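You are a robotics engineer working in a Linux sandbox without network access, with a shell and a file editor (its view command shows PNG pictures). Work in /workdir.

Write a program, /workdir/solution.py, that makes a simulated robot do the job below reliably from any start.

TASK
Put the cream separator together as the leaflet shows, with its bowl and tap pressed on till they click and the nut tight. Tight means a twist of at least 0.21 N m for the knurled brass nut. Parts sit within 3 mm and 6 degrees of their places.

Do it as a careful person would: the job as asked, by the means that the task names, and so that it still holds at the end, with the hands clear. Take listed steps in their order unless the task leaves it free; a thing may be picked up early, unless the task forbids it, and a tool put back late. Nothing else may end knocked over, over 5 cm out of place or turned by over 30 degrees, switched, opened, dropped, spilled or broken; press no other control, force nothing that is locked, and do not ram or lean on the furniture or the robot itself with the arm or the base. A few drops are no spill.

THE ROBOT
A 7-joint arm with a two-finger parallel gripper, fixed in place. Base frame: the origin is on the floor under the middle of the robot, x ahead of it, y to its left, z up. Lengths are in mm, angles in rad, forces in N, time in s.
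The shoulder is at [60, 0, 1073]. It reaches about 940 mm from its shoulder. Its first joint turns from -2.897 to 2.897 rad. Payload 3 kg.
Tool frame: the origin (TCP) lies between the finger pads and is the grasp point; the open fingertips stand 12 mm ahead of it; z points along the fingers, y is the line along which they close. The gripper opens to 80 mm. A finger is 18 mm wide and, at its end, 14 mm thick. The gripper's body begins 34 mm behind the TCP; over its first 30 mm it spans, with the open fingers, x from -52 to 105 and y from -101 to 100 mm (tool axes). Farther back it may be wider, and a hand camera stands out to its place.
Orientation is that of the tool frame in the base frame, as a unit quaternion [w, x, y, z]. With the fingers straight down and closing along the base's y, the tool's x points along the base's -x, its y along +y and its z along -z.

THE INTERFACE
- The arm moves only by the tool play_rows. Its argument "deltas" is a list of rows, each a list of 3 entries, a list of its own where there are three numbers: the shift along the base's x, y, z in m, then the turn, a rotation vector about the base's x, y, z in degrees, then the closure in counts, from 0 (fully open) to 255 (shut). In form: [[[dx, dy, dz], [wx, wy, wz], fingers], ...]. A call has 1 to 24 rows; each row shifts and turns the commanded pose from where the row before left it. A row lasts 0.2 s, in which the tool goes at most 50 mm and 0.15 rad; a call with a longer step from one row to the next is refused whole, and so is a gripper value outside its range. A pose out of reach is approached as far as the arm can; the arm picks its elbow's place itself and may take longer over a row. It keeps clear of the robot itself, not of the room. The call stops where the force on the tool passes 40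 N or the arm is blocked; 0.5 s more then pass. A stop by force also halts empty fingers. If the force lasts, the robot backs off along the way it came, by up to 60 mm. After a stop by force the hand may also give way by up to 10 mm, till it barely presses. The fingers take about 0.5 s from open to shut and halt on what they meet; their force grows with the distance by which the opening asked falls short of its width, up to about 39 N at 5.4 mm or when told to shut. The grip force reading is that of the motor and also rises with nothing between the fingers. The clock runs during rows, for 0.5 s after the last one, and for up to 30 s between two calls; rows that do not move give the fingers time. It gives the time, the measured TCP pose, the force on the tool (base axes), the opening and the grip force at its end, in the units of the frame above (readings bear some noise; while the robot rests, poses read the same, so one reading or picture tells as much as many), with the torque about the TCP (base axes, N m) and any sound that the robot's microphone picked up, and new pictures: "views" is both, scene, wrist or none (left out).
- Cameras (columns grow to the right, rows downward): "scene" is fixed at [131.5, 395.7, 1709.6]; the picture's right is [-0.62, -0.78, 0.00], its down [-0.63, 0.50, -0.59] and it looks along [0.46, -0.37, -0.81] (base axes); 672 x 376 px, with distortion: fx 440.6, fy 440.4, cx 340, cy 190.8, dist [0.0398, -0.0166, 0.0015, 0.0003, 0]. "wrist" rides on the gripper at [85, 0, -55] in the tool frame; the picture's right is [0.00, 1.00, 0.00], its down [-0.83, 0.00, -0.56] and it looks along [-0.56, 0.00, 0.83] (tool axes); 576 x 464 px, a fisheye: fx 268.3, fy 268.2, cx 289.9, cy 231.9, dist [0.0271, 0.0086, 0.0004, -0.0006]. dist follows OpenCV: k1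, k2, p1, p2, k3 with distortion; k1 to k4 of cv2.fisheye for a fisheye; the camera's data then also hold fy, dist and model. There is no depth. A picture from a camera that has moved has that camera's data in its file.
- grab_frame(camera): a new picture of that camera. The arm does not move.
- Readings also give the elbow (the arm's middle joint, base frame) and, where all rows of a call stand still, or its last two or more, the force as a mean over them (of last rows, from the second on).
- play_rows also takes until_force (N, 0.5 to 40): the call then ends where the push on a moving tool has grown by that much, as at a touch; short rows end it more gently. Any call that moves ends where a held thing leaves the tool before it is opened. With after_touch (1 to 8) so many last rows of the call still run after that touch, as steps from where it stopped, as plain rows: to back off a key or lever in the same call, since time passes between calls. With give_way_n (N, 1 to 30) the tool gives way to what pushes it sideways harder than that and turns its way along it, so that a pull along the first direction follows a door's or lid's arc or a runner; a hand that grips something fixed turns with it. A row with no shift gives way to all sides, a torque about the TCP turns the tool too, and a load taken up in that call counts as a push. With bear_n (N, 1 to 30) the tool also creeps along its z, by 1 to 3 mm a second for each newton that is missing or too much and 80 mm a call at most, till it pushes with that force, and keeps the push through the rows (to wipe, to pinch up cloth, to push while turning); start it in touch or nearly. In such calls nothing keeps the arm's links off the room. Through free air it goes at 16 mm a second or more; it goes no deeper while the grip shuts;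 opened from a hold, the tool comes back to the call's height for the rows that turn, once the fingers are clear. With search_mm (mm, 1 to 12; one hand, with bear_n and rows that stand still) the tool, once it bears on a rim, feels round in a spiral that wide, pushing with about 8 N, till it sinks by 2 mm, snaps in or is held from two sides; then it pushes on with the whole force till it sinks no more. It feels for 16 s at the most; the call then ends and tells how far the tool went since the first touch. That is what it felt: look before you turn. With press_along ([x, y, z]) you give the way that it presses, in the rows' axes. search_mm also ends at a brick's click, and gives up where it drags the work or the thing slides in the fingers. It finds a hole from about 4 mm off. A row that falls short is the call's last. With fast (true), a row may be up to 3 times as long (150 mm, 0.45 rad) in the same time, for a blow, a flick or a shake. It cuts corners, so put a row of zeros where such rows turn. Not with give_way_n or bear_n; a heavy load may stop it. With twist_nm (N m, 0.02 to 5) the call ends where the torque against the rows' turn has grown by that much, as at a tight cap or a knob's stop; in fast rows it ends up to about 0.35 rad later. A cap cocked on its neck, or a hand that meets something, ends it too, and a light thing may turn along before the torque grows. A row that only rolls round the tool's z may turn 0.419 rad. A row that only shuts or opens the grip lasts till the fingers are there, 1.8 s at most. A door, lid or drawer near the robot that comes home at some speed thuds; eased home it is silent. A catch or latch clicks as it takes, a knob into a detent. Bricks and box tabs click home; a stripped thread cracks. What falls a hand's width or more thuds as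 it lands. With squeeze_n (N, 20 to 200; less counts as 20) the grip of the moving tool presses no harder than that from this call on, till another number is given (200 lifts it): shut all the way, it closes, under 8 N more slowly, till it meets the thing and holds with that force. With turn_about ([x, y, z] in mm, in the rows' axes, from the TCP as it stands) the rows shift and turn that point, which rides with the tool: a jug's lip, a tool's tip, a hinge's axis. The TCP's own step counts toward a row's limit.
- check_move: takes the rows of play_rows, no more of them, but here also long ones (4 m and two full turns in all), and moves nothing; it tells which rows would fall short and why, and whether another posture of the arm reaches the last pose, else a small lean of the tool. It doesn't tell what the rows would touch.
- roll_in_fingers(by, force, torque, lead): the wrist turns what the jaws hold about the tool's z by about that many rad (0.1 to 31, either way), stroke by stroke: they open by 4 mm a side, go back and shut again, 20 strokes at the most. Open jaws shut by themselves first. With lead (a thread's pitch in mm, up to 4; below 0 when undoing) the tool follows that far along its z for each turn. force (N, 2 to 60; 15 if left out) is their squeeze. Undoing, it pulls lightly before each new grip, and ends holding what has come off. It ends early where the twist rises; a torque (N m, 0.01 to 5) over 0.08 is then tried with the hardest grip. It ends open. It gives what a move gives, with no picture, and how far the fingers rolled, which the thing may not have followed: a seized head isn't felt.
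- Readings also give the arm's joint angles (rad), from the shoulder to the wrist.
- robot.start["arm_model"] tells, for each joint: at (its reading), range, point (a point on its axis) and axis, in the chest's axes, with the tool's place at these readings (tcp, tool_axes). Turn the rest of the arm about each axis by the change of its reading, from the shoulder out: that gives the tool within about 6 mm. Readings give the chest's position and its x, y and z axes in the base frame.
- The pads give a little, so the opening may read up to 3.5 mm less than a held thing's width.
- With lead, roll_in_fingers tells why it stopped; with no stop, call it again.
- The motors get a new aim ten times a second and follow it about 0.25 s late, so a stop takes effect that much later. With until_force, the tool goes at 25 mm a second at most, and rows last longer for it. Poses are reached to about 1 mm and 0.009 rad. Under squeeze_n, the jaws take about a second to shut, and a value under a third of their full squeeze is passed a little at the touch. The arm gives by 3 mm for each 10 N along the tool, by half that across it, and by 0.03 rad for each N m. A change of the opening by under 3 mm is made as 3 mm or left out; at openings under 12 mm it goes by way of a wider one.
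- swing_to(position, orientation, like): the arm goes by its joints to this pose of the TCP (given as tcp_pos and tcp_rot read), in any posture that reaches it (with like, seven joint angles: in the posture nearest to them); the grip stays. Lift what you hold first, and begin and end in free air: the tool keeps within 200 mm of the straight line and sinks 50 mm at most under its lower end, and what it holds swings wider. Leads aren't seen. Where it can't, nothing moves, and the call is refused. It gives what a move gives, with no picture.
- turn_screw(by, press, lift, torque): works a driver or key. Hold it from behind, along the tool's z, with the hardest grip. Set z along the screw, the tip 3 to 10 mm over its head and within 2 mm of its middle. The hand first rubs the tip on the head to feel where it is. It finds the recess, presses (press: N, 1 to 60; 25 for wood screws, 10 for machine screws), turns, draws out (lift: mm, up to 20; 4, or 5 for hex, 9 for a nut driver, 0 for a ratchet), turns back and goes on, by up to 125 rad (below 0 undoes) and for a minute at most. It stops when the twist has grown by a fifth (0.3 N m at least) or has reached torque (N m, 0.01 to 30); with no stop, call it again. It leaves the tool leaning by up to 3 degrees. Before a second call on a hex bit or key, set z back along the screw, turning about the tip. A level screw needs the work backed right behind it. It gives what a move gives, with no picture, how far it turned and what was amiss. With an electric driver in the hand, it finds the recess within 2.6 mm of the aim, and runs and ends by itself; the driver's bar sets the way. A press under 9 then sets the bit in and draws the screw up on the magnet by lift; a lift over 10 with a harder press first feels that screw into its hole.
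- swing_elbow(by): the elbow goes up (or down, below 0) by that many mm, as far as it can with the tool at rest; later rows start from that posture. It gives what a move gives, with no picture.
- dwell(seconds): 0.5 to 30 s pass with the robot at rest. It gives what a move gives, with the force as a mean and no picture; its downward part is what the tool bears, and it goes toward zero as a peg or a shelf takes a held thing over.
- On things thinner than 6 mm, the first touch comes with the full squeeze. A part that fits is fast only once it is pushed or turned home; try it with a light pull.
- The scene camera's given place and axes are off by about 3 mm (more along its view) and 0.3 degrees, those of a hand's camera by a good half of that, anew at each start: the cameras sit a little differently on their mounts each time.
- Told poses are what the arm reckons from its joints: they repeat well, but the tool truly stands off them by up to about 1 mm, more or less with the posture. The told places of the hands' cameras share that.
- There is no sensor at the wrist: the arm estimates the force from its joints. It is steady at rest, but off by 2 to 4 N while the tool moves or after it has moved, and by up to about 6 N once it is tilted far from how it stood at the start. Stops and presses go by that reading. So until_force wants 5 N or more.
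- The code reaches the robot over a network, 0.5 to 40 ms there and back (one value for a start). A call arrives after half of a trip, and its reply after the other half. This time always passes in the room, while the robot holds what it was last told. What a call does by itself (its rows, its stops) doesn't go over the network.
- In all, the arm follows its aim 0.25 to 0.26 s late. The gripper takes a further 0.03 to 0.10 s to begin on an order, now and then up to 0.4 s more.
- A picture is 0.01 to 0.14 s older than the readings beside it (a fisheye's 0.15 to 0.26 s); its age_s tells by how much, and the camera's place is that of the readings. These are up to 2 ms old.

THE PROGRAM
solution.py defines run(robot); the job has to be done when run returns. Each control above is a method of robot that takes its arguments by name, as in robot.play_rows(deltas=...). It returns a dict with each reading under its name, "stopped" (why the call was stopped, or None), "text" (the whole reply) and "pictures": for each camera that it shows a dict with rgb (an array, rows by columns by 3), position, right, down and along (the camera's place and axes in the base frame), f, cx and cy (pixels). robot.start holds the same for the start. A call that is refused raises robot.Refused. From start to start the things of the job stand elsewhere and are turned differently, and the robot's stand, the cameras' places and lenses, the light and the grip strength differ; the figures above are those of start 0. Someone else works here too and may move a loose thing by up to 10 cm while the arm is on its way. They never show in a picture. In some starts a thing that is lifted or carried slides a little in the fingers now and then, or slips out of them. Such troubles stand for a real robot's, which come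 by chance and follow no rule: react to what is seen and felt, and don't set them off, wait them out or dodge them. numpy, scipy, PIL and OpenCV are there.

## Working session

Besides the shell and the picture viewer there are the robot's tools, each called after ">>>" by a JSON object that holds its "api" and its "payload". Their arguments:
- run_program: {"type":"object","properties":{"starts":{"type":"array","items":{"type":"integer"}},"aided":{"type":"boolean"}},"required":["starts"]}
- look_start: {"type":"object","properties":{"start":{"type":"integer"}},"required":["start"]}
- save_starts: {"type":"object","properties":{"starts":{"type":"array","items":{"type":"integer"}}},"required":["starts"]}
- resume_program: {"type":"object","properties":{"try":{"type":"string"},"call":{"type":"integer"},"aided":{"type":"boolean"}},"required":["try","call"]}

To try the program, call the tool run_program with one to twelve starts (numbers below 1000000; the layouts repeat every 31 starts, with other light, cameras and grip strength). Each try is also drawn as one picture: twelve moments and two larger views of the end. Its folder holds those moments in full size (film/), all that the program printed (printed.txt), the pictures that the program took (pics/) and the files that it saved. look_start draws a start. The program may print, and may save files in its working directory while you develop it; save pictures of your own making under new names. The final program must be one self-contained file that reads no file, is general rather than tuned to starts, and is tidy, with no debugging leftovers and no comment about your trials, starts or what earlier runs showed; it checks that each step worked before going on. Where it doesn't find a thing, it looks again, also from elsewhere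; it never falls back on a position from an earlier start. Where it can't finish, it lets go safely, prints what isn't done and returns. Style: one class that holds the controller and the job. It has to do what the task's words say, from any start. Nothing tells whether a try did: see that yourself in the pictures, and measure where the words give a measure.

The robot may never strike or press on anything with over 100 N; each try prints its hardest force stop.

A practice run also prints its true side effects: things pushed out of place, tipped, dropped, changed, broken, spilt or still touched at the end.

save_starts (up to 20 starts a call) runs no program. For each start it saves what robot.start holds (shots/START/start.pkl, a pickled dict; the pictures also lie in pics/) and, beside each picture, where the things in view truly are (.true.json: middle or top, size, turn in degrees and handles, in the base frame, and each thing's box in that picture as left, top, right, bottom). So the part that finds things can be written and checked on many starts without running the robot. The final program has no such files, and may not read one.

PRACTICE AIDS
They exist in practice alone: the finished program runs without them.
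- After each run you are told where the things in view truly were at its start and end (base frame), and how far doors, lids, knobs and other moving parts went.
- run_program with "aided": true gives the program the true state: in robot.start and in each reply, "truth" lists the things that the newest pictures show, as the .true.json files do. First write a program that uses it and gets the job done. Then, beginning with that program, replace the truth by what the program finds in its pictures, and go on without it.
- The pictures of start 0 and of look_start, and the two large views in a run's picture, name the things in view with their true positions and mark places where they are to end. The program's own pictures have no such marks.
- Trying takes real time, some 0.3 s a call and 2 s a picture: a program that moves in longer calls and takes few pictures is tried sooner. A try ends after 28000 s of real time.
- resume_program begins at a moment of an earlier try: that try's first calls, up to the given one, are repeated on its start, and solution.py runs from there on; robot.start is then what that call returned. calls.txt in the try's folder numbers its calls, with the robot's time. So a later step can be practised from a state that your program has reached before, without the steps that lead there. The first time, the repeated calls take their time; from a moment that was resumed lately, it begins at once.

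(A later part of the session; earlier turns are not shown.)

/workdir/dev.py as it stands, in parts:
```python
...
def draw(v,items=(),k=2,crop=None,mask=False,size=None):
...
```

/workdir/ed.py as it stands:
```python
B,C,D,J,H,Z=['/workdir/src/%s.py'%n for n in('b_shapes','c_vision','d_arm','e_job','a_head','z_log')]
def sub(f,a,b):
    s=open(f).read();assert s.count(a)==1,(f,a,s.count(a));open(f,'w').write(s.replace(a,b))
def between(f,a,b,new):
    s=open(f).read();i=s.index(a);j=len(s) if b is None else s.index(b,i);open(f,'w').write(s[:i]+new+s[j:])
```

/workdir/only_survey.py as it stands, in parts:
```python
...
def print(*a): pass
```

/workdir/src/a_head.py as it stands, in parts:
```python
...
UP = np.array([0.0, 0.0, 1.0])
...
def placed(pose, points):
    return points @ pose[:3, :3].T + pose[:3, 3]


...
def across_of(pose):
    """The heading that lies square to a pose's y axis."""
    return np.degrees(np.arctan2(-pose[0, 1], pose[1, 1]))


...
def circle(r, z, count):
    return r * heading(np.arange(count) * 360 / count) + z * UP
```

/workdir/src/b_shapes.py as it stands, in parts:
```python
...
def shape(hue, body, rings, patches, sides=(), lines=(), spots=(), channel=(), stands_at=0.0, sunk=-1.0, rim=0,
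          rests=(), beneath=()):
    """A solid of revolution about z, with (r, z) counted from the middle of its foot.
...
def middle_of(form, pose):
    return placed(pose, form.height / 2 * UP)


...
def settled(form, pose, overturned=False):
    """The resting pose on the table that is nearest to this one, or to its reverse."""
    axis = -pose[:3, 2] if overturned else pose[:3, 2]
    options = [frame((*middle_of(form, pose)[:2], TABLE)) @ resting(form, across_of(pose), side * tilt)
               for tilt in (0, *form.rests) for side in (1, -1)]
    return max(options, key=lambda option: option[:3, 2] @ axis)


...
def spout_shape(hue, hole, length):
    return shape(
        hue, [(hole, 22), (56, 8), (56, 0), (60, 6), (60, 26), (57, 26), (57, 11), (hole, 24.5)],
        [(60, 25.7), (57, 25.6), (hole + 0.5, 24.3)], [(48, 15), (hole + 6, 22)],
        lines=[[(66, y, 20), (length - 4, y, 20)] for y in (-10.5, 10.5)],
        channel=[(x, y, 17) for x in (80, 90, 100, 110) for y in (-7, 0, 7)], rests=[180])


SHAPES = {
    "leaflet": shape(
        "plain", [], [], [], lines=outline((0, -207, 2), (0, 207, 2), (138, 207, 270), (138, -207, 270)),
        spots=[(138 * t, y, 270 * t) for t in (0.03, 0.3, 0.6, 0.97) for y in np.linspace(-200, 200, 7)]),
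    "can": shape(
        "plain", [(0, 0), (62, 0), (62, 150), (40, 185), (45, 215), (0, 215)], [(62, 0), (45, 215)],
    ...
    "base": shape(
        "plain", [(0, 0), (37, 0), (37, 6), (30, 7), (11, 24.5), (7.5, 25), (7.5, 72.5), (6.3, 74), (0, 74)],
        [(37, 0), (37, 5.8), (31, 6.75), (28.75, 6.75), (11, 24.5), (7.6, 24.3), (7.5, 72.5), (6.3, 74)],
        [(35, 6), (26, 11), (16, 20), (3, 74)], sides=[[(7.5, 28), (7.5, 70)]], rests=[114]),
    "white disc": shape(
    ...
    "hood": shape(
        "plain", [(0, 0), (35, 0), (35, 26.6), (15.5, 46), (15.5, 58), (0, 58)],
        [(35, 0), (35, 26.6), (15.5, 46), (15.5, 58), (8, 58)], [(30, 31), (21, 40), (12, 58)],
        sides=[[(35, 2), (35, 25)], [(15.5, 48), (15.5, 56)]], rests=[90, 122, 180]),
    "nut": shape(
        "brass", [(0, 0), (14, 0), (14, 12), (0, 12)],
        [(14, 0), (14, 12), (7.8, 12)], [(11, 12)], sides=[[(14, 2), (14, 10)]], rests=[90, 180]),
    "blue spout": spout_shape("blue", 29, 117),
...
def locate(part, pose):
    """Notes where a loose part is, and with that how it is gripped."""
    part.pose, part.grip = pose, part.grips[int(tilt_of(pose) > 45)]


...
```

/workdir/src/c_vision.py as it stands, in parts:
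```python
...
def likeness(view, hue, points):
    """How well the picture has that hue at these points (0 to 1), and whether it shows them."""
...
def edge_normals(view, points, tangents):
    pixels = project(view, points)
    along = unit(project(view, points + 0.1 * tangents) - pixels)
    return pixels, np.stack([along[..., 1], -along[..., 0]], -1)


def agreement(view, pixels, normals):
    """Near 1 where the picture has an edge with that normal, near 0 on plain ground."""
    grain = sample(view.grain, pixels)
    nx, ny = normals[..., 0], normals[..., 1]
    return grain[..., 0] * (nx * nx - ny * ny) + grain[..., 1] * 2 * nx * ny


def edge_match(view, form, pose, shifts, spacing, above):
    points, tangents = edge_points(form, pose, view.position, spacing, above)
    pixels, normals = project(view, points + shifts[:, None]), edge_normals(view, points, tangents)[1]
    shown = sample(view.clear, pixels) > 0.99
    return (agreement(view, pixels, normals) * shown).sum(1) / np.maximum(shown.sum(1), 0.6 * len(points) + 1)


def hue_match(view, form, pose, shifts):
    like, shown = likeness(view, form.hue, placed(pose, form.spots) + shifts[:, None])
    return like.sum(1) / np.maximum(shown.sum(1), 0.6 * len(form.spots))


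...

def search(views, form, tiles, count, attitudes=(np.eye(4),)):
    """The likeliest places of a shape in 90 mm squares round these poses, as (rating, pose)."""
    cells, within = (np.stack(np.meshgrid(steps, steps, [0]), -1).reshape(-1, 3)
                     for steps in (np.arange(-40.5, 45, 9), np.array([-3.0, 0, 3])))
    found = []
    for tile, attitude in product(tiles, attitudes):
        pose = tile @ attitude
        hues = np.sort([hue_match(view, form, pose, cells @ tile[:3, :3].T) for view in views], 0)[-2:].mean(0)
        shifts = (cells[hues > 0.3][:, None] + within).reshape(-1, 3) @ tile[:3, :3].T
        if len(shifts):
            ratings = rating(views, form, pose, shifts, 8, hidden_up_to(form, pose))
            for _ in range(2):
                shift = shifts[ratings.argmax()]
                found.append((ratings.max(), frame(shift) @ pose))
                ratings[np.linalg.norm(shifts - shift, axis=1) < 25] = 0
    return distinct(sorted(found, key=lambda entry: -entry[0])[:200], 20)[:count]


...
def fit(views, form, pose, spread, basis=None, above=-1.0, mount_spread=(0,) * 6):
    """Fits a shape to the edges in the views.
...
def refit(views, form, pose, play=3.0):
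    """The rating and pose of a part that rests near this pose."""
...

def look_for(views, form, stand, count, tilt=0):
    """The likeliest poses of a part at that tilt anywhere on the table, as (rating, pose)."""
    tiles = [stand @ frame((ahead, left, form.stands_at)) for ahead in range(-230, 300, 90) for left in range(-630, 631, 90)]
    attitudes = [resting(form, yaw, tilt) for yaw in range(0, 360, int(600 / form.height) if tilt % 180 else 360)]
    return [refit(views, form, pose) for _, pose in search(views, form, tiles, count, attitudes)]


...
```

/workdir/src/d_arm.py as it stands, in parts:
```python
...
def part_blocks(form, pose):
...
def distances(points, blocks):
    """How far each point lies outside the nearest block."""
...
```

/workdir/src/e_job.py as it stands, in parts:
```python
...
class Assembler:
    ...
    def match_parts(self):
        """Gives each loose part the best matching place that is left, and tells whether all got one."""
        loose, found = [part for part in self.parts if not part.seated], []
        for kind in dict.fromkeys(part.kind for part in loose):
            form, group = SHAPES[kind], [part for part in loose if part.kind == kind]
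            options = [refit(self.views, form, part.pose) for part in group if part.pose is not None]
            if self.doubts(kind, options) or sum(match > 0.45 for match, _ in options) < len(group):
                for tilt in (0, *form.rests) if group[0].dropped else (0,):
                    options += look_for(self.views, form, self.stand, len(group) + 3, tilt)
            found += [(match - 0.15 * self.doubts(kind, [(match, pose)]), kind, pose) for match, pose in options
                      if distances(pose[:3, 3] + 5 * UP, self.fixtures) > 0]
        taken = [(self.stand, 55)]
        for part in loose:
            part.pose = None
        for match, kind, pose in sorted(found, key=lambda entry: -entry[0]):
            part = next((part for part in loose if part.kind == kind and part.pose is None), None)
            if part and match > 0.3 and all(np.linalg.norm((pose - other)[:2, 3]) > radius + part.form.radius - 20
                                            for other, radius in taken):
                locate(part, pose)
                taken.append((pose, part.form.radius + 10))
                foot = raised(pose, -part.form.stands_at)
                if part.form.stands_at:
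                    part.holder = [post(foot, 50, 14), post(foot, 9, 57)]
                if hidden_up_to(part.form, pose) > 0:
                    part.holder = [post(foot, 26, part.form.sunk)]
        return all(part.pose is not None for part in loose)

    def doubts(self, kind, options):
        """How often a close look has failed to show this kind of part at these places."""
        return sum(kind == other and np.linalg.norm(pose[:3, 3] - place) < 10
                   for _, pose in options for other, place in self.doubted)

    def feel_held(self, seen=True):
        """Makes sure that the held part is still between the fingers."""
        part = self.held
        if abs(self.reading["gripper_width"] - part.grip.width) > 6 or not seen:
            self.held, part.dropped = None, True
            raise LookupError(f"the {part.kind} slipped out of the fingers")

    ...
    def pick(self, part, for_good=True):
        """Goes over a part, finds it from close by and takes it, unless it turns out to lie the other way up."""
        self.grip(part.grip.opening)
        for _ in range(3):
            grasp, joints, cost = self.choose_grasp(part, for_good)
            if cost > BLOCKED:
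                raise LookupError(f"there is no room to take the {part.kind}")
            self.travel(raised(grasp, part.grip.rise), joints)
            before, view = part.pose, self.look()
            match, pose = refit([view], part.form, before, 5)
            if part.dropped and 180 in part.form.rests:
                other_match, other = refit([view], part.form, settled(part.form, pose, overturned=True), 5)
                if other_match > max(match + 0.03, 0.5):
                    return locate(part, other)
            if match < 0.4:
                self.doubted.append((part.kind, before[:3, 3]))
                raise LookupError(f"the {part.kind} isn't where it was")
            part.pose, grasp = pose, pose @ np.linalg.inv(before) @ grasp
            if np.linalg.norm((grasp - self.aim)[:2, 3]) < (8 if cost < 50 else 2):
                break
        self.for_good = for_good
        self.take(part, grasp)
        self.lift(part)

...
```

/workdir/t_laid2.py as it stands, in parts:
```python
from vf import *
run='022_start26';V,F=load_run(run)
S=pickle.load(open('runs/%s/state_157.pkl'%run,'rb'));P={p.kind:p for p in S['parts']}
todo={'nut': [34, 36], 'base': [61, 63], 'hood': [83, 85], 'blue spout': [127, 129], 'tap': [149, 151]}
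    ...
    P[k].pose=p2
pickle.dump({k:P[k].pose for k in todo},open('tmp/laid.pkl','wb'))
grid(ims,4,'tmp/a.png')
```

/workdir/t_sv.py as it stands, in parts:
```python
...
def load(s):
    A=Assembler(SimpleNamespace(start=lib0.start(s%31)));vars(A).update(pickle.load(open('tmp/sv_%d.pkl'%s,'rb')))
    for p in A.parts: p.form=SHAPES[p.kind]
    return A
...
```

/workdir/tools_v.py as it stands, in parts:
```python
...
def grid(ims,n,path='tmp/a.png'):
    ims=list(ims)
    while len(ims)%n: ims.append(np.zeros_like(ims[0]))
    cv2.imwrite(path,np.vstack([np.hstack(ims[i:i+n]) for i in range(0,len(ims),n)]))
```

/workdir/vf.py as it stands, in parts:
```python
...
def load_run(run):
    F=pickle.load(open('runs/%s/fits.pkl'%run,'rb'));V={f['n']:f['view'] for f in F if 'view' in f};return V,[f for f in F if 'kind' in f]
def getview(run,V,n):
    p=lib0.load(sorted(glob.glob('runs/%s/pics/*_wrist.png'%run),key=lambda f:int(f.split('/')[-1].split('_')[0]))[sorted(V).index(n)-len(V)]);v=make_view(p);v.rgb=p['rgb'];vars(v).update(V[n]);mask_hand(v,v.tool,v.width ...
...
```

View /workdir/tmp/a.png

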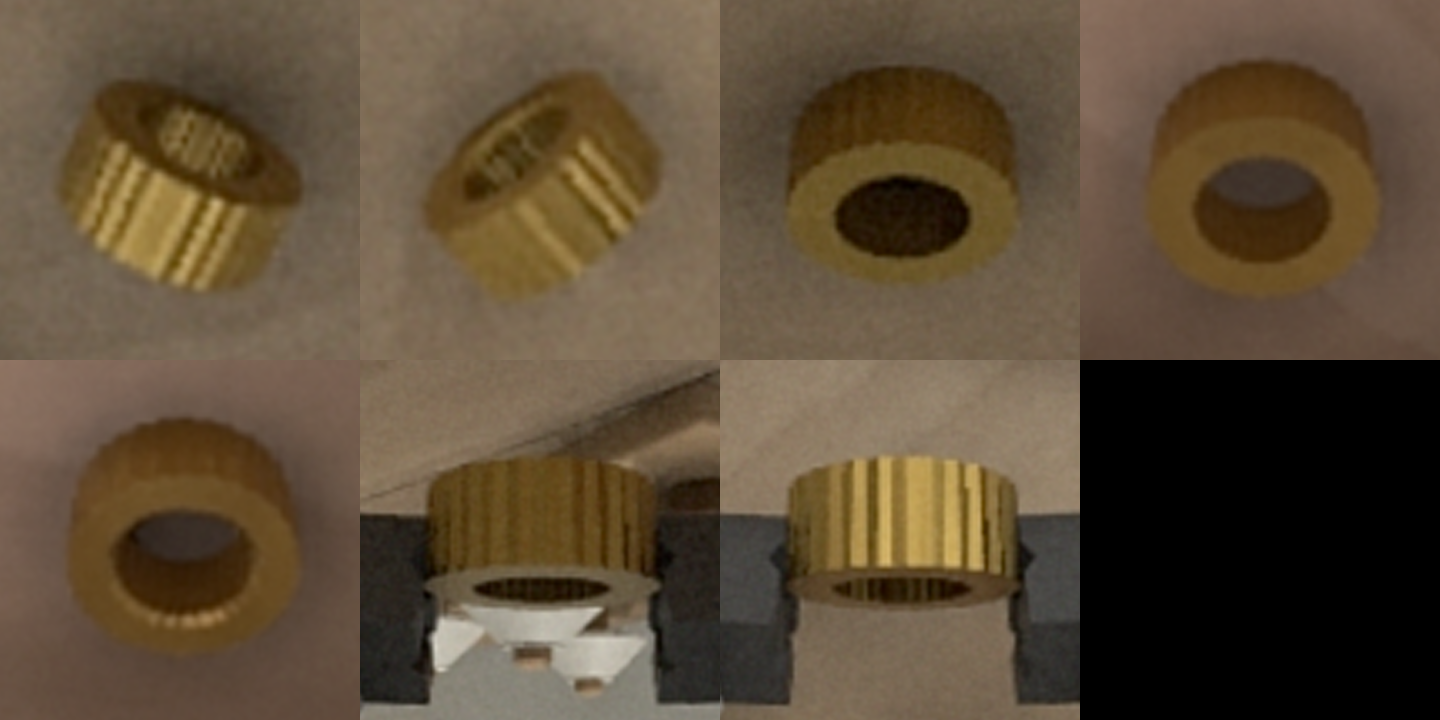

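```bash
cd /workdir && cat > t_laid3.py <<'EOF'
from vf import *
run='022_start26';PO=pickle.load(open('tmp/laid.pkl','rb'))
def gv(r,n):
    V,F=load_run(r);v=getview(r,V,n);v.wide=False;fs=[f for f in F if f['n']==n and f['kind']];return v,(fs[-1]['pose'] if fs else None)
def mk(R,a,b): return shape("brass",[(0,0),(R,0),(R,12),(0,12)],[(R,0),(R,12),(a,12)],[(11,12)],sides=[[(R,2),(R,10)]],beneath=b,rests=[90,180])
f1,p3=gv('021_start30',200);u2,p2=gv('021_start30',181)
form=mk(13.7,7.9,[])
for v,p in((f1,p3),(u2,p2)):
  m,p,_=fit([v],SimpleNamespace(**{**vars(form),'rings':form.rings[:2]}),p,(1,1,0,0,0,0))
  for z in (12,11.5,11,10.5):
    row=[]
    for r in np.arange(7,10.1,.25):
        pts=circle(r,z,48);px,nm=edge_normals(v,placed(p,pts),np.cross(UP,pts)/r);row.append(agreement(v,px,nm).mean())
    print(z,np.round(row,2))
ups=[]
for r in sorted(glob.glob('runs/02[01]_*'))+sorted(glob.glob('runs/019_*')):
    r=r[5:]
    try:V,F=load_run(r)
    except Exception: continue
    for f in F:
        if f['kind']==['nut'] and abs(f['pose'][2,3]-740)<.01 and f['match']>.5: ups.append((r,)+gv(r,f['n']))
for b in ([(9,0)],[(8.8,0)],[(9.3,0)],[(9,0),(7.9,1.2)]):
    form=mk(13.7,7.9,b);d=[]
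    for r,v,p in ups:
        m,p=refit([v],form,p,5);m2,_=refit([v],form,settled(form,p,True),5);d.append(m2-m)
    print(b,np.round(d,2))
print([u[0] for u in ups])
EOF
python3 t_laid3.py
```

```text
12 [-0.03 -0.04 -0.03 -0.01 -0.    0.   -0.    0.    0.02  0.03  0.04  0.05
  0.05]
11.5 [-0.03 -0.02  0.01  0.03  0.03 -0.   -0.02 -0.02  0.   -0.    0.02  0.05
  0.06]
11 [-0.01  0.01  0.03  0.03  0.02  0.01 -0.01 -0.02 -0.   -0.    0.02  0.03
  0.05]
10.5 [-0.01  0.01  0.02  0.01  0.   -0.   -0.01 -0.   -0.   -0.    0.01  0.01
  0.02]
12 [ 0.03  0.01  0.   -0.01 -0.   -0.   -0.    0.01  0.01  0.01  0.   -0.01
 -0.02]
11.5 [ 0.01 -0.    0.   -0.    0.   -0.    0.    0.    0.    0.01  0.01  0.
 -0.  ]
11 [-0.02 -0.03 -0.01 -0.01 -0.   -0.   -0.01 -0.    0.    0.02  0.02  0.01
  0.01]
10.5 [-0.03 -0.05 -0.04 -0.03 -0.02 -0.01 -0.    0.    0.    0.01  0.02  0.02
  0.02]
[(9, 0)] [-0.04 -0.06 -0.05 -0.1  -0.06 -0.13 -0.04 -0.03 -0.03 -0.05 -0.07 -0.07
 -0.07 -0.06 -0.1  -0.05 -0.04 -0.06 -0.02 -0.03 -0.05 -0.05 -0.06 -0.03
 -0.04 -0.04 -0.04 -0.04 -0.04 -0.04 -0.04 -0.04 -0.04 -0.04 -0.04 -0.03
 -0.03 -0.06 -0.07 -0.04]
[(8.8, 0)] [-0.01 -0.02 -0.02 -0.04 -0.02 -0.1  -0.02 -0.01 -0.01 -0.02 -0.03 -0.03
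 -0.03 -0.02 -0.06 -0.02 -0.01 -0.02 -0.01 -0.01 -0.02 -0.02 -0.03 -0.05
 -0.02 -0.02 -0.02 -0.02 -0.02 -0.02 -0.02 -0.02 -0.02 -0.02 -0.01 -0.01
 -0.01 -0.02 -0.04 -0.01]
[(9.3, 0)] [-0.12 -0.11 -0.13 -0.19 -0.14 -0.17 -0.11 -0.1  -0.1  -0.13 -0.15 -0.15
 -0.11 -0.15 -0.16 -0.13 -0.1  -0.14 -0.07 -0.11 -0.12 -0.14 -0.14 -0.02
 -0.09 -0.12 -0.1  -0.1  -0.12 -0.11 -0.12 -0.11 -0.11 -0.12 -0.1  -0.08
 -0.08 -0.14 -0.14 -0.12]
[(9, 0), (7.9, 1.2)] [-0.02 -0.08 -0.04 -0.06 -0.05 -0.1  -0.01 -0.04 -0.01 -0.03 -0.06 -0.05
 -0.06 -0.04 -0.07 -0.02 -0.01 -0.05  0.   -0.01 -0.03 -0.04 -0.04  0.01
 -0.02 -0.02 -0.03 -0.04 -0.04 -0.04 -0.05 -0.04 -0.05 -0.04 -0.04 -0.01
 -0.01 -0.05 -0.05 -0.02]
['020_start14', '020_start15', '020_start15', '020_start19', '020_start19', '020_start20', '020_start20', '020_start21', '020_start23', '020_start24', '020_start25', '020_start25', '021_start15', '021_start15', '021_start20', '021_start20', '021_start23', '021_start26', '021_start27', '021_start28', '021_start28', '021_start29', '021_start30', '021_start30', '019_start13', '019_start13', '019_start14', '019_start15', '019_start15', '019_start15', '019_start15', '019_start15', '019_start15', '019_start15', '019_start15', '019_start17', '019_start17', '019_start18', '019_start7', '019_start7']
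```

```bash
cd /workdir && sed -i 's|np.cross(UP,pts)/r);row|np.cross(UP,pts)/r@p[:3,:3].T);row|; s|^ups=\[\]|sys.exit()|' t_laid3.py && sed -i '1a np.set_printoptions(linewidth=200)' t_laid3.py && python3 t_laid3.py
cat > t_laid4.py <<'EOF'
from vf import *
def gv(r,n):
    V,F=load_run(r);v=getview(r,V,n);v.wide=False;fs=[f for f in F if f['n']==n and f['kind']];return v,(fs[-1]['pose'] if fs else None)
ims=[]
for n in (181,200):
    v,p=gv('021_start30',n);form=SHAPES['nut'];c=middle_of(form,p);h=18*268/np.linalg.norm(c-v.position)
    ims.append(draw(v,[],crop=(c,h),size=500))
    f=shape("brass",[(0,0),(14,0),(14,12),(0,12)],[(14,0),(14,12),(7.8,12),(9.3,12)],[(11,12)])
    ims.append(draw(v,[(f,p)],crop=(c,h),size=500))
grid(ims,2,'tmp/a.png')
EOF
python3 t_laid4.py
```

```text
12 [0.46 0.53 0.6  0.66 0.67 0.62 0.58 0.58 0.65 0.7  0.7  0.65 0.52]
11.5 [0.5  0.61 0.72 0.8  0.84 0.82 0.74 0.62 0.57 0.59 0.62 0.56 0.45]
11 [0.54 0.69 0.81 0.87 0.9  0.91 0.88 0.8  0.64 0.47 0.42 0.38 0.34]
10.5 [0.52 0.69 0.82 0.9  0.93 0.94 0.92 0.88 0.76 0.55 0.32 0.18 0.17]
12 [0.55 0.76 0.89 0.94 0.96 0.96 0.94 0.89 0.75 0.51 0.29 0.14 0.06]
11.5 [0.52 0.73 0.88 0.94 0.95 0.95 0.93 0.86 0.72 0.54 0.37 0.21 0.1 ]
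11 [0.46 0.62 0.77 0.87 0.91 0.91 0.86 0.77 0.65 0.52 0.39 0.28 0.2 ]
10.5 [0.46 0.55 0.63 0.73 0.79 0.8  0.75 0.67 0.58 0.49 0.4  0.33 0.26]
```

View /workdir/tmp/a.png

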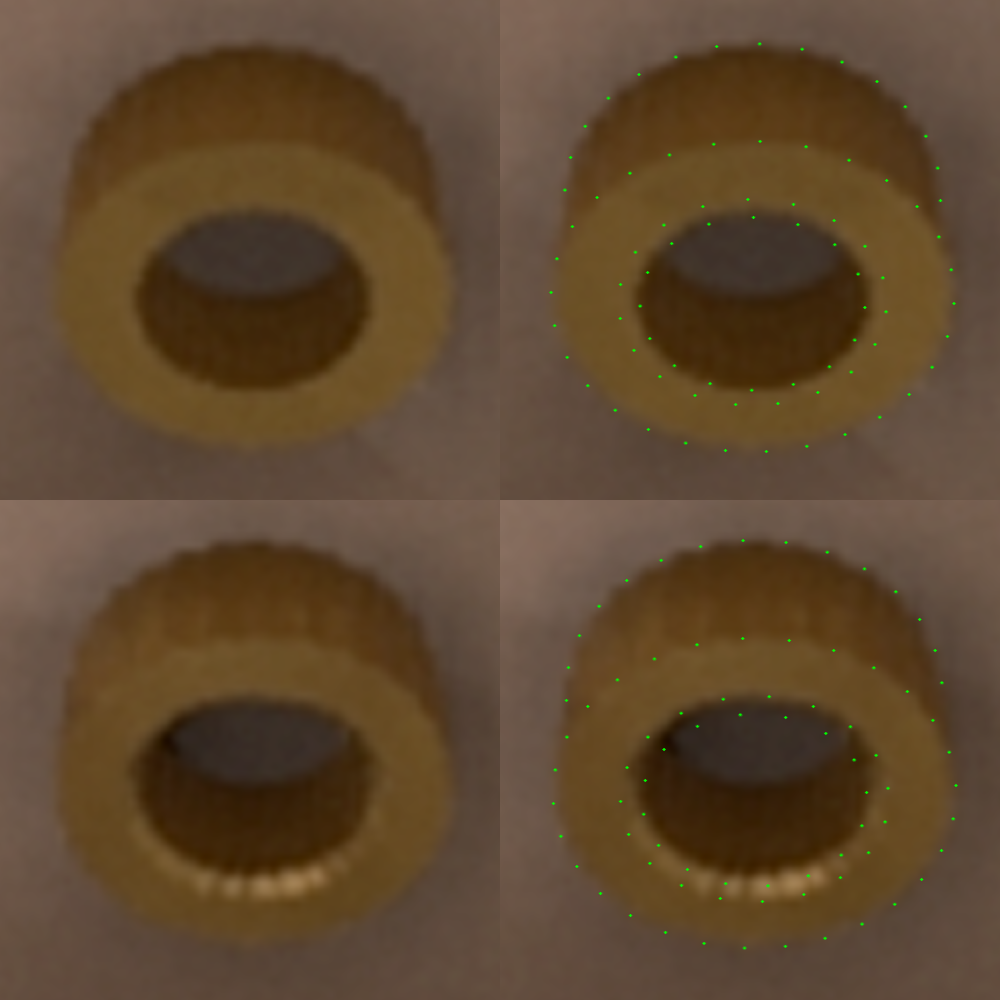

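```bash
cd /workdir && python3 - <<'EOF'
import sys;sys.path.insert(0,'/workdir')
from ed import *
sub(B,'''        "brass", [(0, 0), (14, 0), (14, 12), (0, 12)],
        [(14, 0), (14, 12), (7.8, 12)], [(11, 12)], sides=[[(14, 2), (14, 10)]], rests=[90, 180]),''','''        "brass", [(9.4, 0), (13.7, 0), (13.7, 12), (8.1, 12), (8.1, 1.5)], [(13.8, 0), (13.8, 12), (8, 12)], [(11, 12)],
        sides=[[(13.8, 2), (13.8, 10)]], rests=[90, 180], beneath=[(9.4, 0), (8.1, 1.5)]),''')
sub(B,'''        "plain", [(0, 0), (35, 0), (35, 26.6), (15.5, 46), (15.5, 58), (0, 58)],
''','''        "plain", [(32.5, 0), (35, 0), (35, 26.6), (15.5, 46), (15.5, 58), (0, 58), (0, 44), (13, 44), (32.5, 25)],
''')
sub(B,'''rests=[90, 122, 180]),''','''rests=[90, 122, 180], beneath=[(32.5, 0), (32.3, 24.5)]),''')
sub(B,'''rests=[114]),''','''rests=[114], beneath=[(7, 0), (5.2, 0)]),''')
sub(B,'''rests=[180])''','''rests=[180],
        beneath=[(54.5, 1), (60, 8), (54.5, 8.5), (hole + 0.5, 22)])''')
EOF
cat > t_laid3.py <<'EOF'
from vf import *
np.set_printoptions(linewidth=200)
run='022_start26';PO=pickle.load(open('tmp/laid.pkl','rb'))
def gv(r,n):
    V,F=load_run(r);v=getview(r,V,n);v.wide=False;fs=[f for f in F if f['n']==n and f['kind']];return v,(fs[-1]['pose'] if fs else None)
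for kind in ('nut','hood','blue spout','yellow spout'):
  ups=[]
  for r in sorted(glob.glob('runs/02[01]_*')):
    r=r[5:]
    try:V,F=load_run(r)
    except Exception: continue
    for n in sorted({f['n'] for f in F if f['kind']==[kind] and abs(f['pose'][2,3]-740)<.01 and f['match']>.4}): ups.append((r,)+gv(r,n))
  form=SHAPES[kind];d=[];a=[]
  for r,v,p in ups:
        m,p=refit([v],form,p,5);m2,_=refit([v],form,settled(form,p,True),5);d.append(m2-m);a.append(m)
  print(kind,np.round(a,2),'\n',np.round(d,2))
todo={'nut': [34, 36], 'base': [61, 63], 'hood': [83, 85], 'blue spout': [127, 129], 'tap': [149, 151]}
ims=[]
for k,ns in todo.items():
    form=SHAPES[k]
    for n in ns:
        v=gv(run,n)[0];m,p=refit([v],form,settled(form,PO[k]),5);m2,_=refit([v],form,settled(form,p,True),5)
        print(k,n,round(m,2),round(m2,2),(middle_of(form,p)-middle_of(form,PO[k])).round(1),round(across_of(p)))
        c=middle_of(form,p);h=max(form.radius,form.height/2)*1.5*268/np.linalg.norm(c-v.position)
        ims.append(draw(v,[(form,p)],crop=(c,h),size=400))
grid(ims[:8],4,'tmp/a.png')
EOF
python3 t_laid3.py
```

```text
nut [0.83 0.91 0.86 0.87 0.82 0.73 0.82 0.91 0.82 0.83 0.8  0.79 0.91 0.86 0.77 0.8  0.84 0.84 0.84 0.86 0.83 0.87 0.84 0.76] 
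 [-0.14 -0.18 -0.14 -0.15 -0.15 -0.13 -0.12 -0.14 -0.12 -0.15 -0.15 -0.14 -0.14 -0.14 -0.12 -0.13 -0.11 -0.18 -0.09 -0.1  -0.14 -0.15 -0.12  0.02]
hood [0.74 0.75 0.63 0.69 0.68 0.68 0.73 0.73 0.76 0.66 0.74 0.64 0.68 0.75 0.74 0.73 0.82 0.69] 
 [-0.58 -0.58 -0.5  -0.49 -0.51 -0.43 -0.57 -0.56 -0.61 -0.52 -0.57 -0.47 -0.41 -0.55 -0.58 -0.58 -0.58 -0.53]
blue spout [0.92 0.94 0.93 0.94 0.92 0.93 0.92 0.92 0.93 0.94 0.93 0.93 0.91 0.92 0.89 0.92] 
 [-0.5  -0.49 -0.47 -0.4  -0.43 -0.51 -0.48 -0.48 -0.49 -0.42 -0.5  -0.54 -0.43 -0.44 -0.46 -0.42]
yellow spout [0.89 0.91 0.9  0.91 0.9  0.88 0.92 0.88 0.89 0.91 0.9  0.93 0.86 0.88 0.95] 
 [-0.46 -0.5  -0.44 -0.39 -0.47 -0.44 -0.47 -0.46 -0.46 -0.39 -0.43 -0.5  -0.44 -0.46 -0.48]
nut 34 0.69 0.57 [-0.8  0.2  1.5] 137
nut 36 0.66 0.65 [ 0.2 -0.9  1.5] 138
base 61 0.42 0.11 [-1.   0.3  0.4] -50
base 63 0.53 0.05 [-0.4 -0.2  0.4] -48
hood 83 0.57 0.07 [-0.3 -0.1  1.3] 133
hood 85 0.65 0.15 [ 0.3 -1.6  1.3] 135
blue spout 127 0.84 0.52 [-0.2  0.2 -0.8] 176
blue spout 129 0.81 0.52 [ 0.2 -0.2 -0.8] -178
tap 149 0.73 0.45 [-0.2  0.1  0.8] 137
tap 151 0.79 0.41 [ 0.7 -0.9  0.8] 137
```

View /workdir/tmp/a.png

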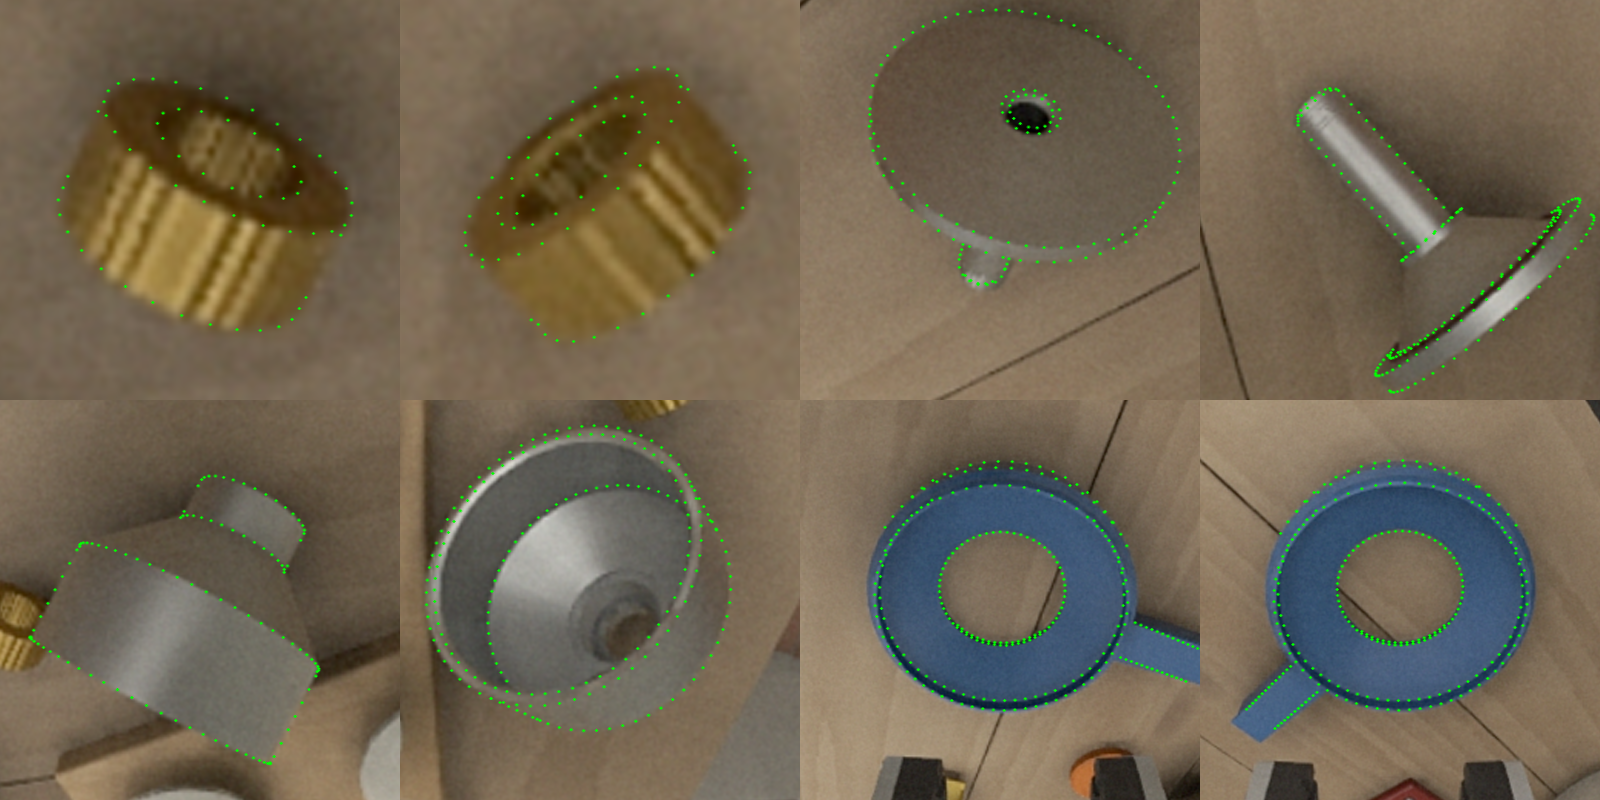

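```bash
cd /workdir && python3 - <<'EOF'
import sys;sys.path.insert(0,'/workdir')
from ed import *
sub(J,'''                other_match, other = refit([view], part.form, settled(part.form, pose, overturned=True), 5)
                if other_match > max(match + 0.03, 0.5):
                    return locate(part, other)
''','''                other_match, other = refit([view], part.form, settled(part.form, pose, overturned=True), 5)
                top_shows = placed(np.linalg.inv(pose), view.position)[2] > part.form.height  # it rates better than the foot
                if other_match > max(match + (-0.045 if top_shows else 0.065), 0.5):
                    return locate(part, other)
''')
sub(B,'''[(0, 0), (37, 0), (37, 6), (30, 7), (11, 24.5), (7.5, 25), (7.5, 72.5), (6.3, 74), (0, 74)],''','''[(6.5, 0), (37, 0), (37, 6), (30, 7), (11, 24.5), (7.5, 25), (7.5, 72.5), (6.3, 74), (0, 74), (0, 6)],''')
sub(B,'''beneath=[(7, 0), (5.2, 0)]''','''beneath=[(6.3, 0), (5.1, 1.5)]''')
EOF
cat > t_laid5.py <<'EOF'
from vf import *
run='022_start26';V,F=load_run(run);PO=pickle.load(open('tmp/laid.pkl','rb'))
S=pickle.load(open('runs/%s/state_157.pkl'%run,'rb'))
v=getview(run,V,61);print(refit([v],SHAPES['base'],settled(SHAPES['base'],PO['base']),5)[0])
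vs=[getview(run,V,n) for n in (153,155,157)]
for k in list(PO)+['float']:
    form=SHAPES[k]
    if k in PO:
        m,p=refit(vs,form,settled(form,PO[k]));print(k,'true',round(m,2),middle_of(form,p).round(),[round(hue_match(v,form,p,np.zeros((1,3)))[0],2) for v in vs],[round(edge_match(v,form,p,np.zeros((1,3)),3,-1)[0],2) for v in vs])
    for tilt in (0,*form.rests):
        t=time.time();o=sorted(look_for(vs,form,S['stand'],4,tilt),key=lambda o:-o[0])
        print('  ',tilt,'%.0fs'%(time.time()-t),[(round(float(m),2),middle_of(form,p)[:2].round().tolist(),round(across_of(p))) for m,p in o[:3]])
grid([draw(v,[(SHAPES[k],PO[k]) for k in PO][:0],k=1.4) for v in vs],2,'tmp/a.png')
EOF
python3 t_laid5.py
```

```text
0.5004628855031688
nut true 0.46 [378. 284. 754.] [np.float64(0.98), np.float64(0.0), np.float64(0.99)] [np.float64(0.48), np.float64(0.0), np.float64(0.43)]
   0 0s [(0.39, [441.0, -268.0], 0), (0.36, [439.0, -238.0], 0), (0.33, [437.0, -358.0], 0)]
   90 1s [(0.51, [433.0, -269.0], 1), (0.47, [503.0, -340.0], -158), (0.45, [378.0, 284.0], 140)]
   180 0s [(0.4, [439.0, -246.0], 0), (0.34, [375.0, 289.0], 0), (0.31, [441.0, -284.0], 0)]
base true 0.29 [672. 288. 761.] [np.float64(0.31), np.float64(0.12), np.float64(0.37)] [np.float64(0.56), np.float64(0.53), np.float64(0.41)]
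   0 1s [(0.31, [479.0, 326.0], 0), (0.31, [433.0, 177.0], 0), (0.3, [535.0, 539.0], 0)]
   114 30s [(0.42, [465.0, 136.0], -175), (0.42, [467.0, 153.0], -168), (0.34, [459.0, 186.0], -166)]
hood true 0.64 [375. 344. 769.] [np.float64(0.74), np.float64(0.0), np.float64(0.82)] [np.float64(0.63), np.float64(0.0), np.float64(0.64)]
   0 1s [(0.39, [845.0, 104.0], 0), (0.33, [467.0, 315.0], 0), (0.33, [411.0, 171.0], 0)]
   90 27s [(0.37, [840.0, -113.0], -27), (0.36, [846.0, 251.0], 21), (0.35, [834.0, 175.0], 2)]
   122 31s [(0.64, [375.0, 344.0], 134), (0.41, [834.0, 113.0], 30), (0.41, [435.0, 194.0], 88)]
   180 1s [(0.39, [413.0, 169.0], 0), (0.34, [445.0, 162.0], 0), (0.33, [381.0, 328.0], 0)]
blue spout true 0.8 [431. -80. 753.] [np.float64(1.0), np.float64(1.0), np.float64(1.0)] [np.float64(0.8), np.float64(0.77), np.float64(0.81)]
   0 1s [(0.71, [428.0, -80.0], 0), (0.49, [421.0, -61.0], -11), (0.11, [507.0, -121.0], 124)]
   180 1s [(0.85, [431.0, -80.0], 177), (0.17, [517.0, -124.0], -3), (0.15, [400.0, -75.0], 175)]
tap true 0.5 [375. 408. 750.] [np.float64(0.99), np.float64(0.0), np.float64(0.74)] [np.float64(0.52), np.float64(0.0), np.float64(0.48)]
   0 0s [(0.14, [305.0, 62.0], 0), (0.13, [311.0, 244.0], 0), (0.13, [307.0, 45.0], 0)]
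   87 11s [(0.5, [375.0, 408.0], 137), (0.31, [625.0, -144.0], -156), (0.28, [620.0, -164.0], 26)]
   0 0s [(0.78, [534.0, -186.0], 0), (0.09, [524.0, -169.0], 0)]
   142 1s [(0.7, [531.0, -182.0], -8), (0.33, [518.0, -175.0], -119), (0.07, [553.0, -193.0], 27)]
```

View /workdir/tmp/a.png

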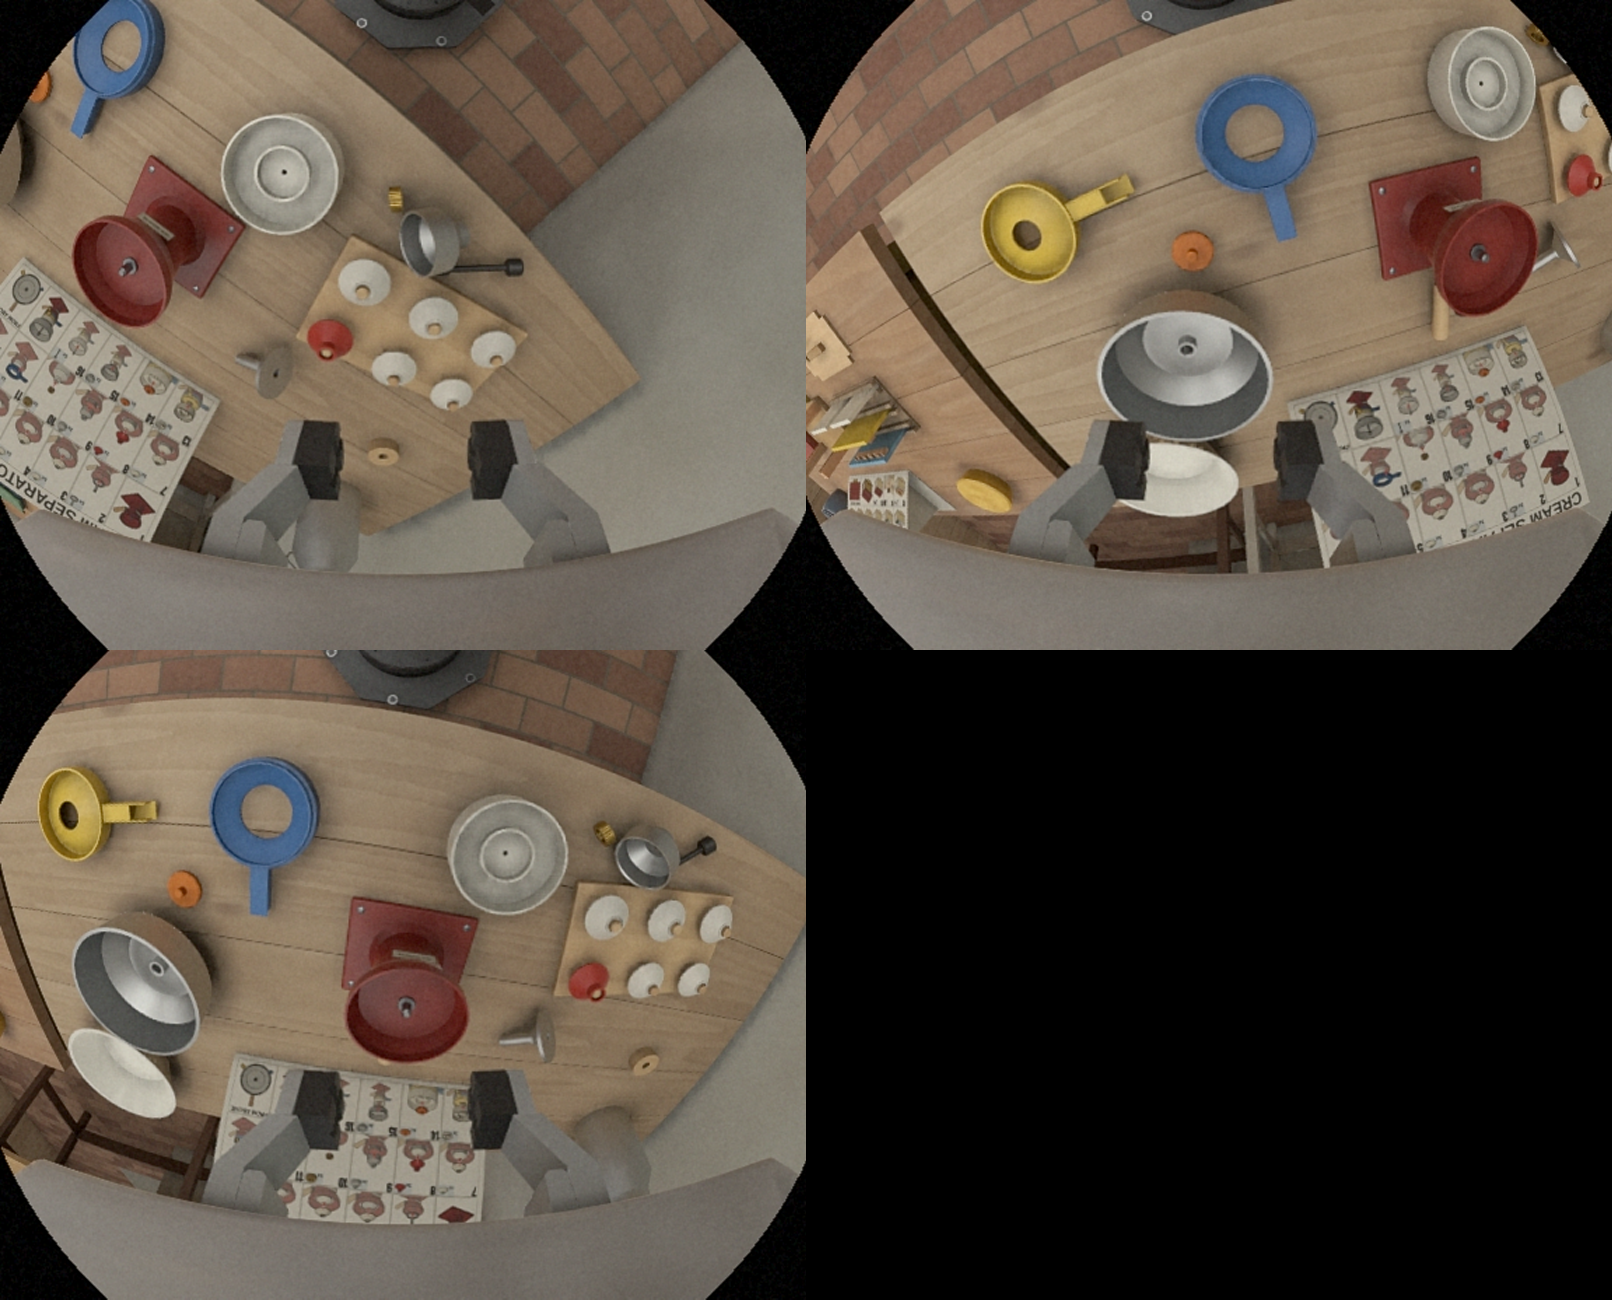

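```bash
cd /workdir && cat > t_laid6.py <<'EOF'
from vf import *
run='022_start26';V,F=load_run(run);PO=pickle.load(open('tmp/laid.pkl','rb'))
vs=[getview(run,V,n) for n in (153,155,157)]
form=SHAPES['base'];pa=[(35,6),(26,11),(16,20),(3,74),(3,35),(3,48),(3,60),(3,68),(36,3),(20,0)]
def row(vs,p): return [[round(float(likeness(v,'plain',placed(p,circle(r,z,6)))[0].mean()),1) for r,z in pa] for v in vs]
print(pa)
for r in row(vs,PO['base']):print(r)
print('upright')
for rr in ('021_start15','021_start20','021_start23','021_start26','021_start27','021_start28','021_start29','021_start30'):
    V,F=load_run(rr);p=[f for f in F if f['kind']==['base']][0]['pose'];vs=[getview(rr,V,n) for n in sorted(V)[:3]]
    for v in vs: v.wood=V[max(V)]['wood']
    print(np.sort(row(vs,p),0)[-2:].mean(0).round(1))
EOF
python3 t_laid6.py
```

```text
[(35, 6), (26, 11), (16, 20), (3, 74), (3, 35), (3, 48), (3, 60), (3, 68), (36, 3), (20, 0)]
[0.2, 0.3, 0.4, 0.8, 1.0, 1.0, 1.0, 0.8, 0.2, 0.0]
[0.3, 0.0, 0.2, 0.0, 1.0, 1.0, 0.4, 0.0, 0.6, 0.5]
[0.3, 0.4, 0.4, 0.8, 1.0, 1.0, 0.9, 1.0, 0.3, 0.0]
upright
[0.4 0.4 0.6 1.  0.  0.  0.4 1.  0.4 0.8]
[0.1 0.4 0.5 0.5 0.  0.  0.4 0.8 0.  0.9]
[0.6 0.6 0.7 1.  0.2 0.  0.8 1.  0.6 1. ]
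[0.2 0.4 0.4 0.2 0.  0.  0.8 1.  0.4 1. ]
[0.9 1.  0.9 1.  0.1 0.  0.4 1.  1.  1. ]
[0.4 0.6 0.6 0.9 0.  0.  0.8 1.  0.5 0.9]
[0.6 0.7 0.6 0.8 0.  0.1 1.  1.  0.6 1. ]
[0.2 0.4 0.4 0.4 0.1 0.1 0.6 1.  0.2 1. ]
```

```bash
cd /workdir && python3 - <<'EOF'
import sys;sys.path.insert(0,'/workdir')
from ed import *
sub(B,'[(35, 6), (26, 11), (16, 20), (3, 74)], sides=[[(7.5, 28), (7.5, 70)]], rests=[114],','[(35, 6), (26, 11), (16, 20), (3, 60), (3, 68), (3, 74)], sides=[[(7.5, 28), (7.5, 70)]],\n        rests=[114],')
sub(C,'''def search(views, form, tiles, count, attitudes=(np.eye(4),)):
    """The likeliest places of a shape in 90 mm squares round these poses, as (rating, pose)."""''','''def search(views, form, tiles, count, attitudes=(np.eye(4),), blocks=()):
    """The likeliest places of a shape in 90 mm squares round these poses and outside the blocks, as (rating, pose)."""''')
sub(C,'''    for tile, attitude in product(tiles, attitudes):
        pose = tile @ attitude
        hues = np.sort([hue_match(view, form, pose, cells @ tile[:3, :3].T) for view in views], 0)[-2:].mean(0)
        shifts = (cells[hues > 0.3][:, None] + within).reshape(-1, 3) @ tile[:3, :3].T
''','''    for tile, attitude in product(tiles, attitudes):
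        pose, free = tile @ attitude, distances(placed(tile, cells) + 10 * UP, blocks) > 0
        hues = np.sort([hue_match(view, form, pose, cells @ tile[:3, :3].T) for view in views], 0)[-2:].mean(0)
        shifts = (cells[free & (hues > 0.3)][:, None] + within).reshape(-1, 3) @ tile[:3, :3].T
''')
sub(C,'''def look_for(views, form, stand, count, tilt=0):
    """The likeliest poses of a part at that tilt anywhere on the table, as (rating, pose)."""''','''def look_for(views, form, stand, count, tilt, blocks):
    """The likeliest poses of a part at that tilt anywhere on the free table, as (rating, pose)."""''')
sub(C,'search(views, form, tiles, count, attitudes)]','search(views, form, tiles, count, attitudes, blocks)]')
between(J,'''        loose, found = [part for part in self.parts if not part.seated], []
''','''        taken = [(self.stand, 55)]''','''        loose, found = [part for part in self.parts if not part.seated], []
        former = [(part, *refit(self.views, part.form, part.pose)) for part in loose if part.pose is not None]
        still = [(part, pose) for part, match, pose in former
                 if match > 0.45 and not part.dropped and not self.doubts(part.kind, pose)]
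        blocks = self.fixtures + [one for part, pose in still for one in part_blocks(part.form, pose)]
        for kind in dict.fromkeys(part.kind for part in loose):
            form, group = SHAPES[kind], [part for part in loose if part.kind == kind]
            options = [(match, pose) for part, match, pose in former if part.kind == kind]
            if sum(part.kind == kind for part, _ in still) < len(group):
                for tilt in (0, *form.rests) if group[0].dropped else (0,):
                    options += look_for(self.views, form, self.stand, len(group) + 3, tilt, blocks)
            found += [(match - 0.15 * self.doubts(kind, pose), kind, pose) for match, pose in options]
''')
between(J,'''    def doubts(self''','''    def feel_held''','''    def doubts(self, kind, pose):
        """How often a close look has failed to show this kind of part at this place."""
        return sum(kind == other and np.linalg.norm(pose[:3, 3] - place) < 10 for other, place in self.doubted)

''')
EOF
cat ed.py; grep -n "def match_parts" -A42 src/e_job.py
```

```text
B,C,D,J,H,Z=['/workdir/src/%s.py'%n for n in('b_shapes','c_vision','d_arm','e_job','a_head','z_log')]
def sub(f,a,b):
    s=open(f).read();assert s.count(a)==1,(f,a,s.count(a));open(f,'w').write(s.replace(a,b))
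def between(f,a,b,new):
    s=open(f).read();i=s.index(a);j=len(s) if b is None else s.index(b,i);open(f,'w').write(s[:i]+new+s[j:])
197:    def match_parts(self):
198-        """Gives each loose part the best matching place that is left, and tells whether all got one."""
199-        loose, found = [part for part in self.parts if not part.seated], []
200-        former = [(part, *refit(self.views, part.form, part.pose)) for part in loose if part.pose is not None]
201-        still = [(part, pose) for part, match, pose in former
202-                 if match > 0.45 and not part.dropped and not self.doubts(part.kind, pose)]
203-        blocks = self.fixtures + [one for part, pose in still for one in part_blocks(part.form, pose)]
204-        for kind in dict.fromkeys(part.kind for part in loose):
205-            form, group = SHAPES[kind], [part for part in loose if part.kind == kind]
206-            options = [(match, pose) for part, match, pose in former if part.kind == kind]
207-            if sum(part.kind == kind for part, _ in still) < len(group):
208-                for tilt in (0, *form.rests) if group[0].dropped else (0,):
209-                    options += look_for(self.views, form, self.stand, len(group) + 3, tilt, blocks)
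210-            found += [(match - 0.15 * self.doubts(kind, pose), kind, pose) for match, pose in options]
211-        taken = [(self.stand, 55)]
212-        for part in loose:
213-            part.pose = None
214-        for match, kind, pose in sorted(found, key=lambda entry: -entry[0]):
215-            part = next((part for part in loose if part.kind == kind and part.pose is None), None)
216-            if part and match > 0.3 and all(np.linalg.norm((pose - other)[:2, 3]) > radius + part.form.radius - 20
217-                                            for other, radius in taken):
218-                locate(part, pose)
219-                taken.append((pose, part.form.radius + 10))
220-                foot = raised(pose, -part.form.stands_at)
221-                if part.form.stands_at:
222-                    part.holder = [post(foot, 50, 14), post(foot, 9, 57)]
223-                if hidden_up_to(part.form, pose) > 0:
224-                    part.holder = [post(foot, 26, part.form.sunk)]
225-        return all(part.pose is not None for part in loose)
226-
227-    def doubts(self, kind, pose):
228-        """How often a close look has failed to show this kind of part at this place."""
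229-        return sum(kind == other and np.linalg.norm(pose[:3, 3] - place) < 10 for other, place in self.doubted)
230-
231-    def feel_held(self, seen=True):
232-        """Makes sure that the held part is still between the fingers."""
233-        part = self.held
234-        if abs(self.reading["gripper_width"] - part.grip.width) > 6 or not seen:
235-            self.held, part.dropped = None, True
236-            raise LookupError(f"the {part.kind} slipped out of the fingers")
237-
238-    def measure_held(self):
239-        """Fits the held part to a new picture, unless it is gone; after a poor match it is sought farther off."""
```

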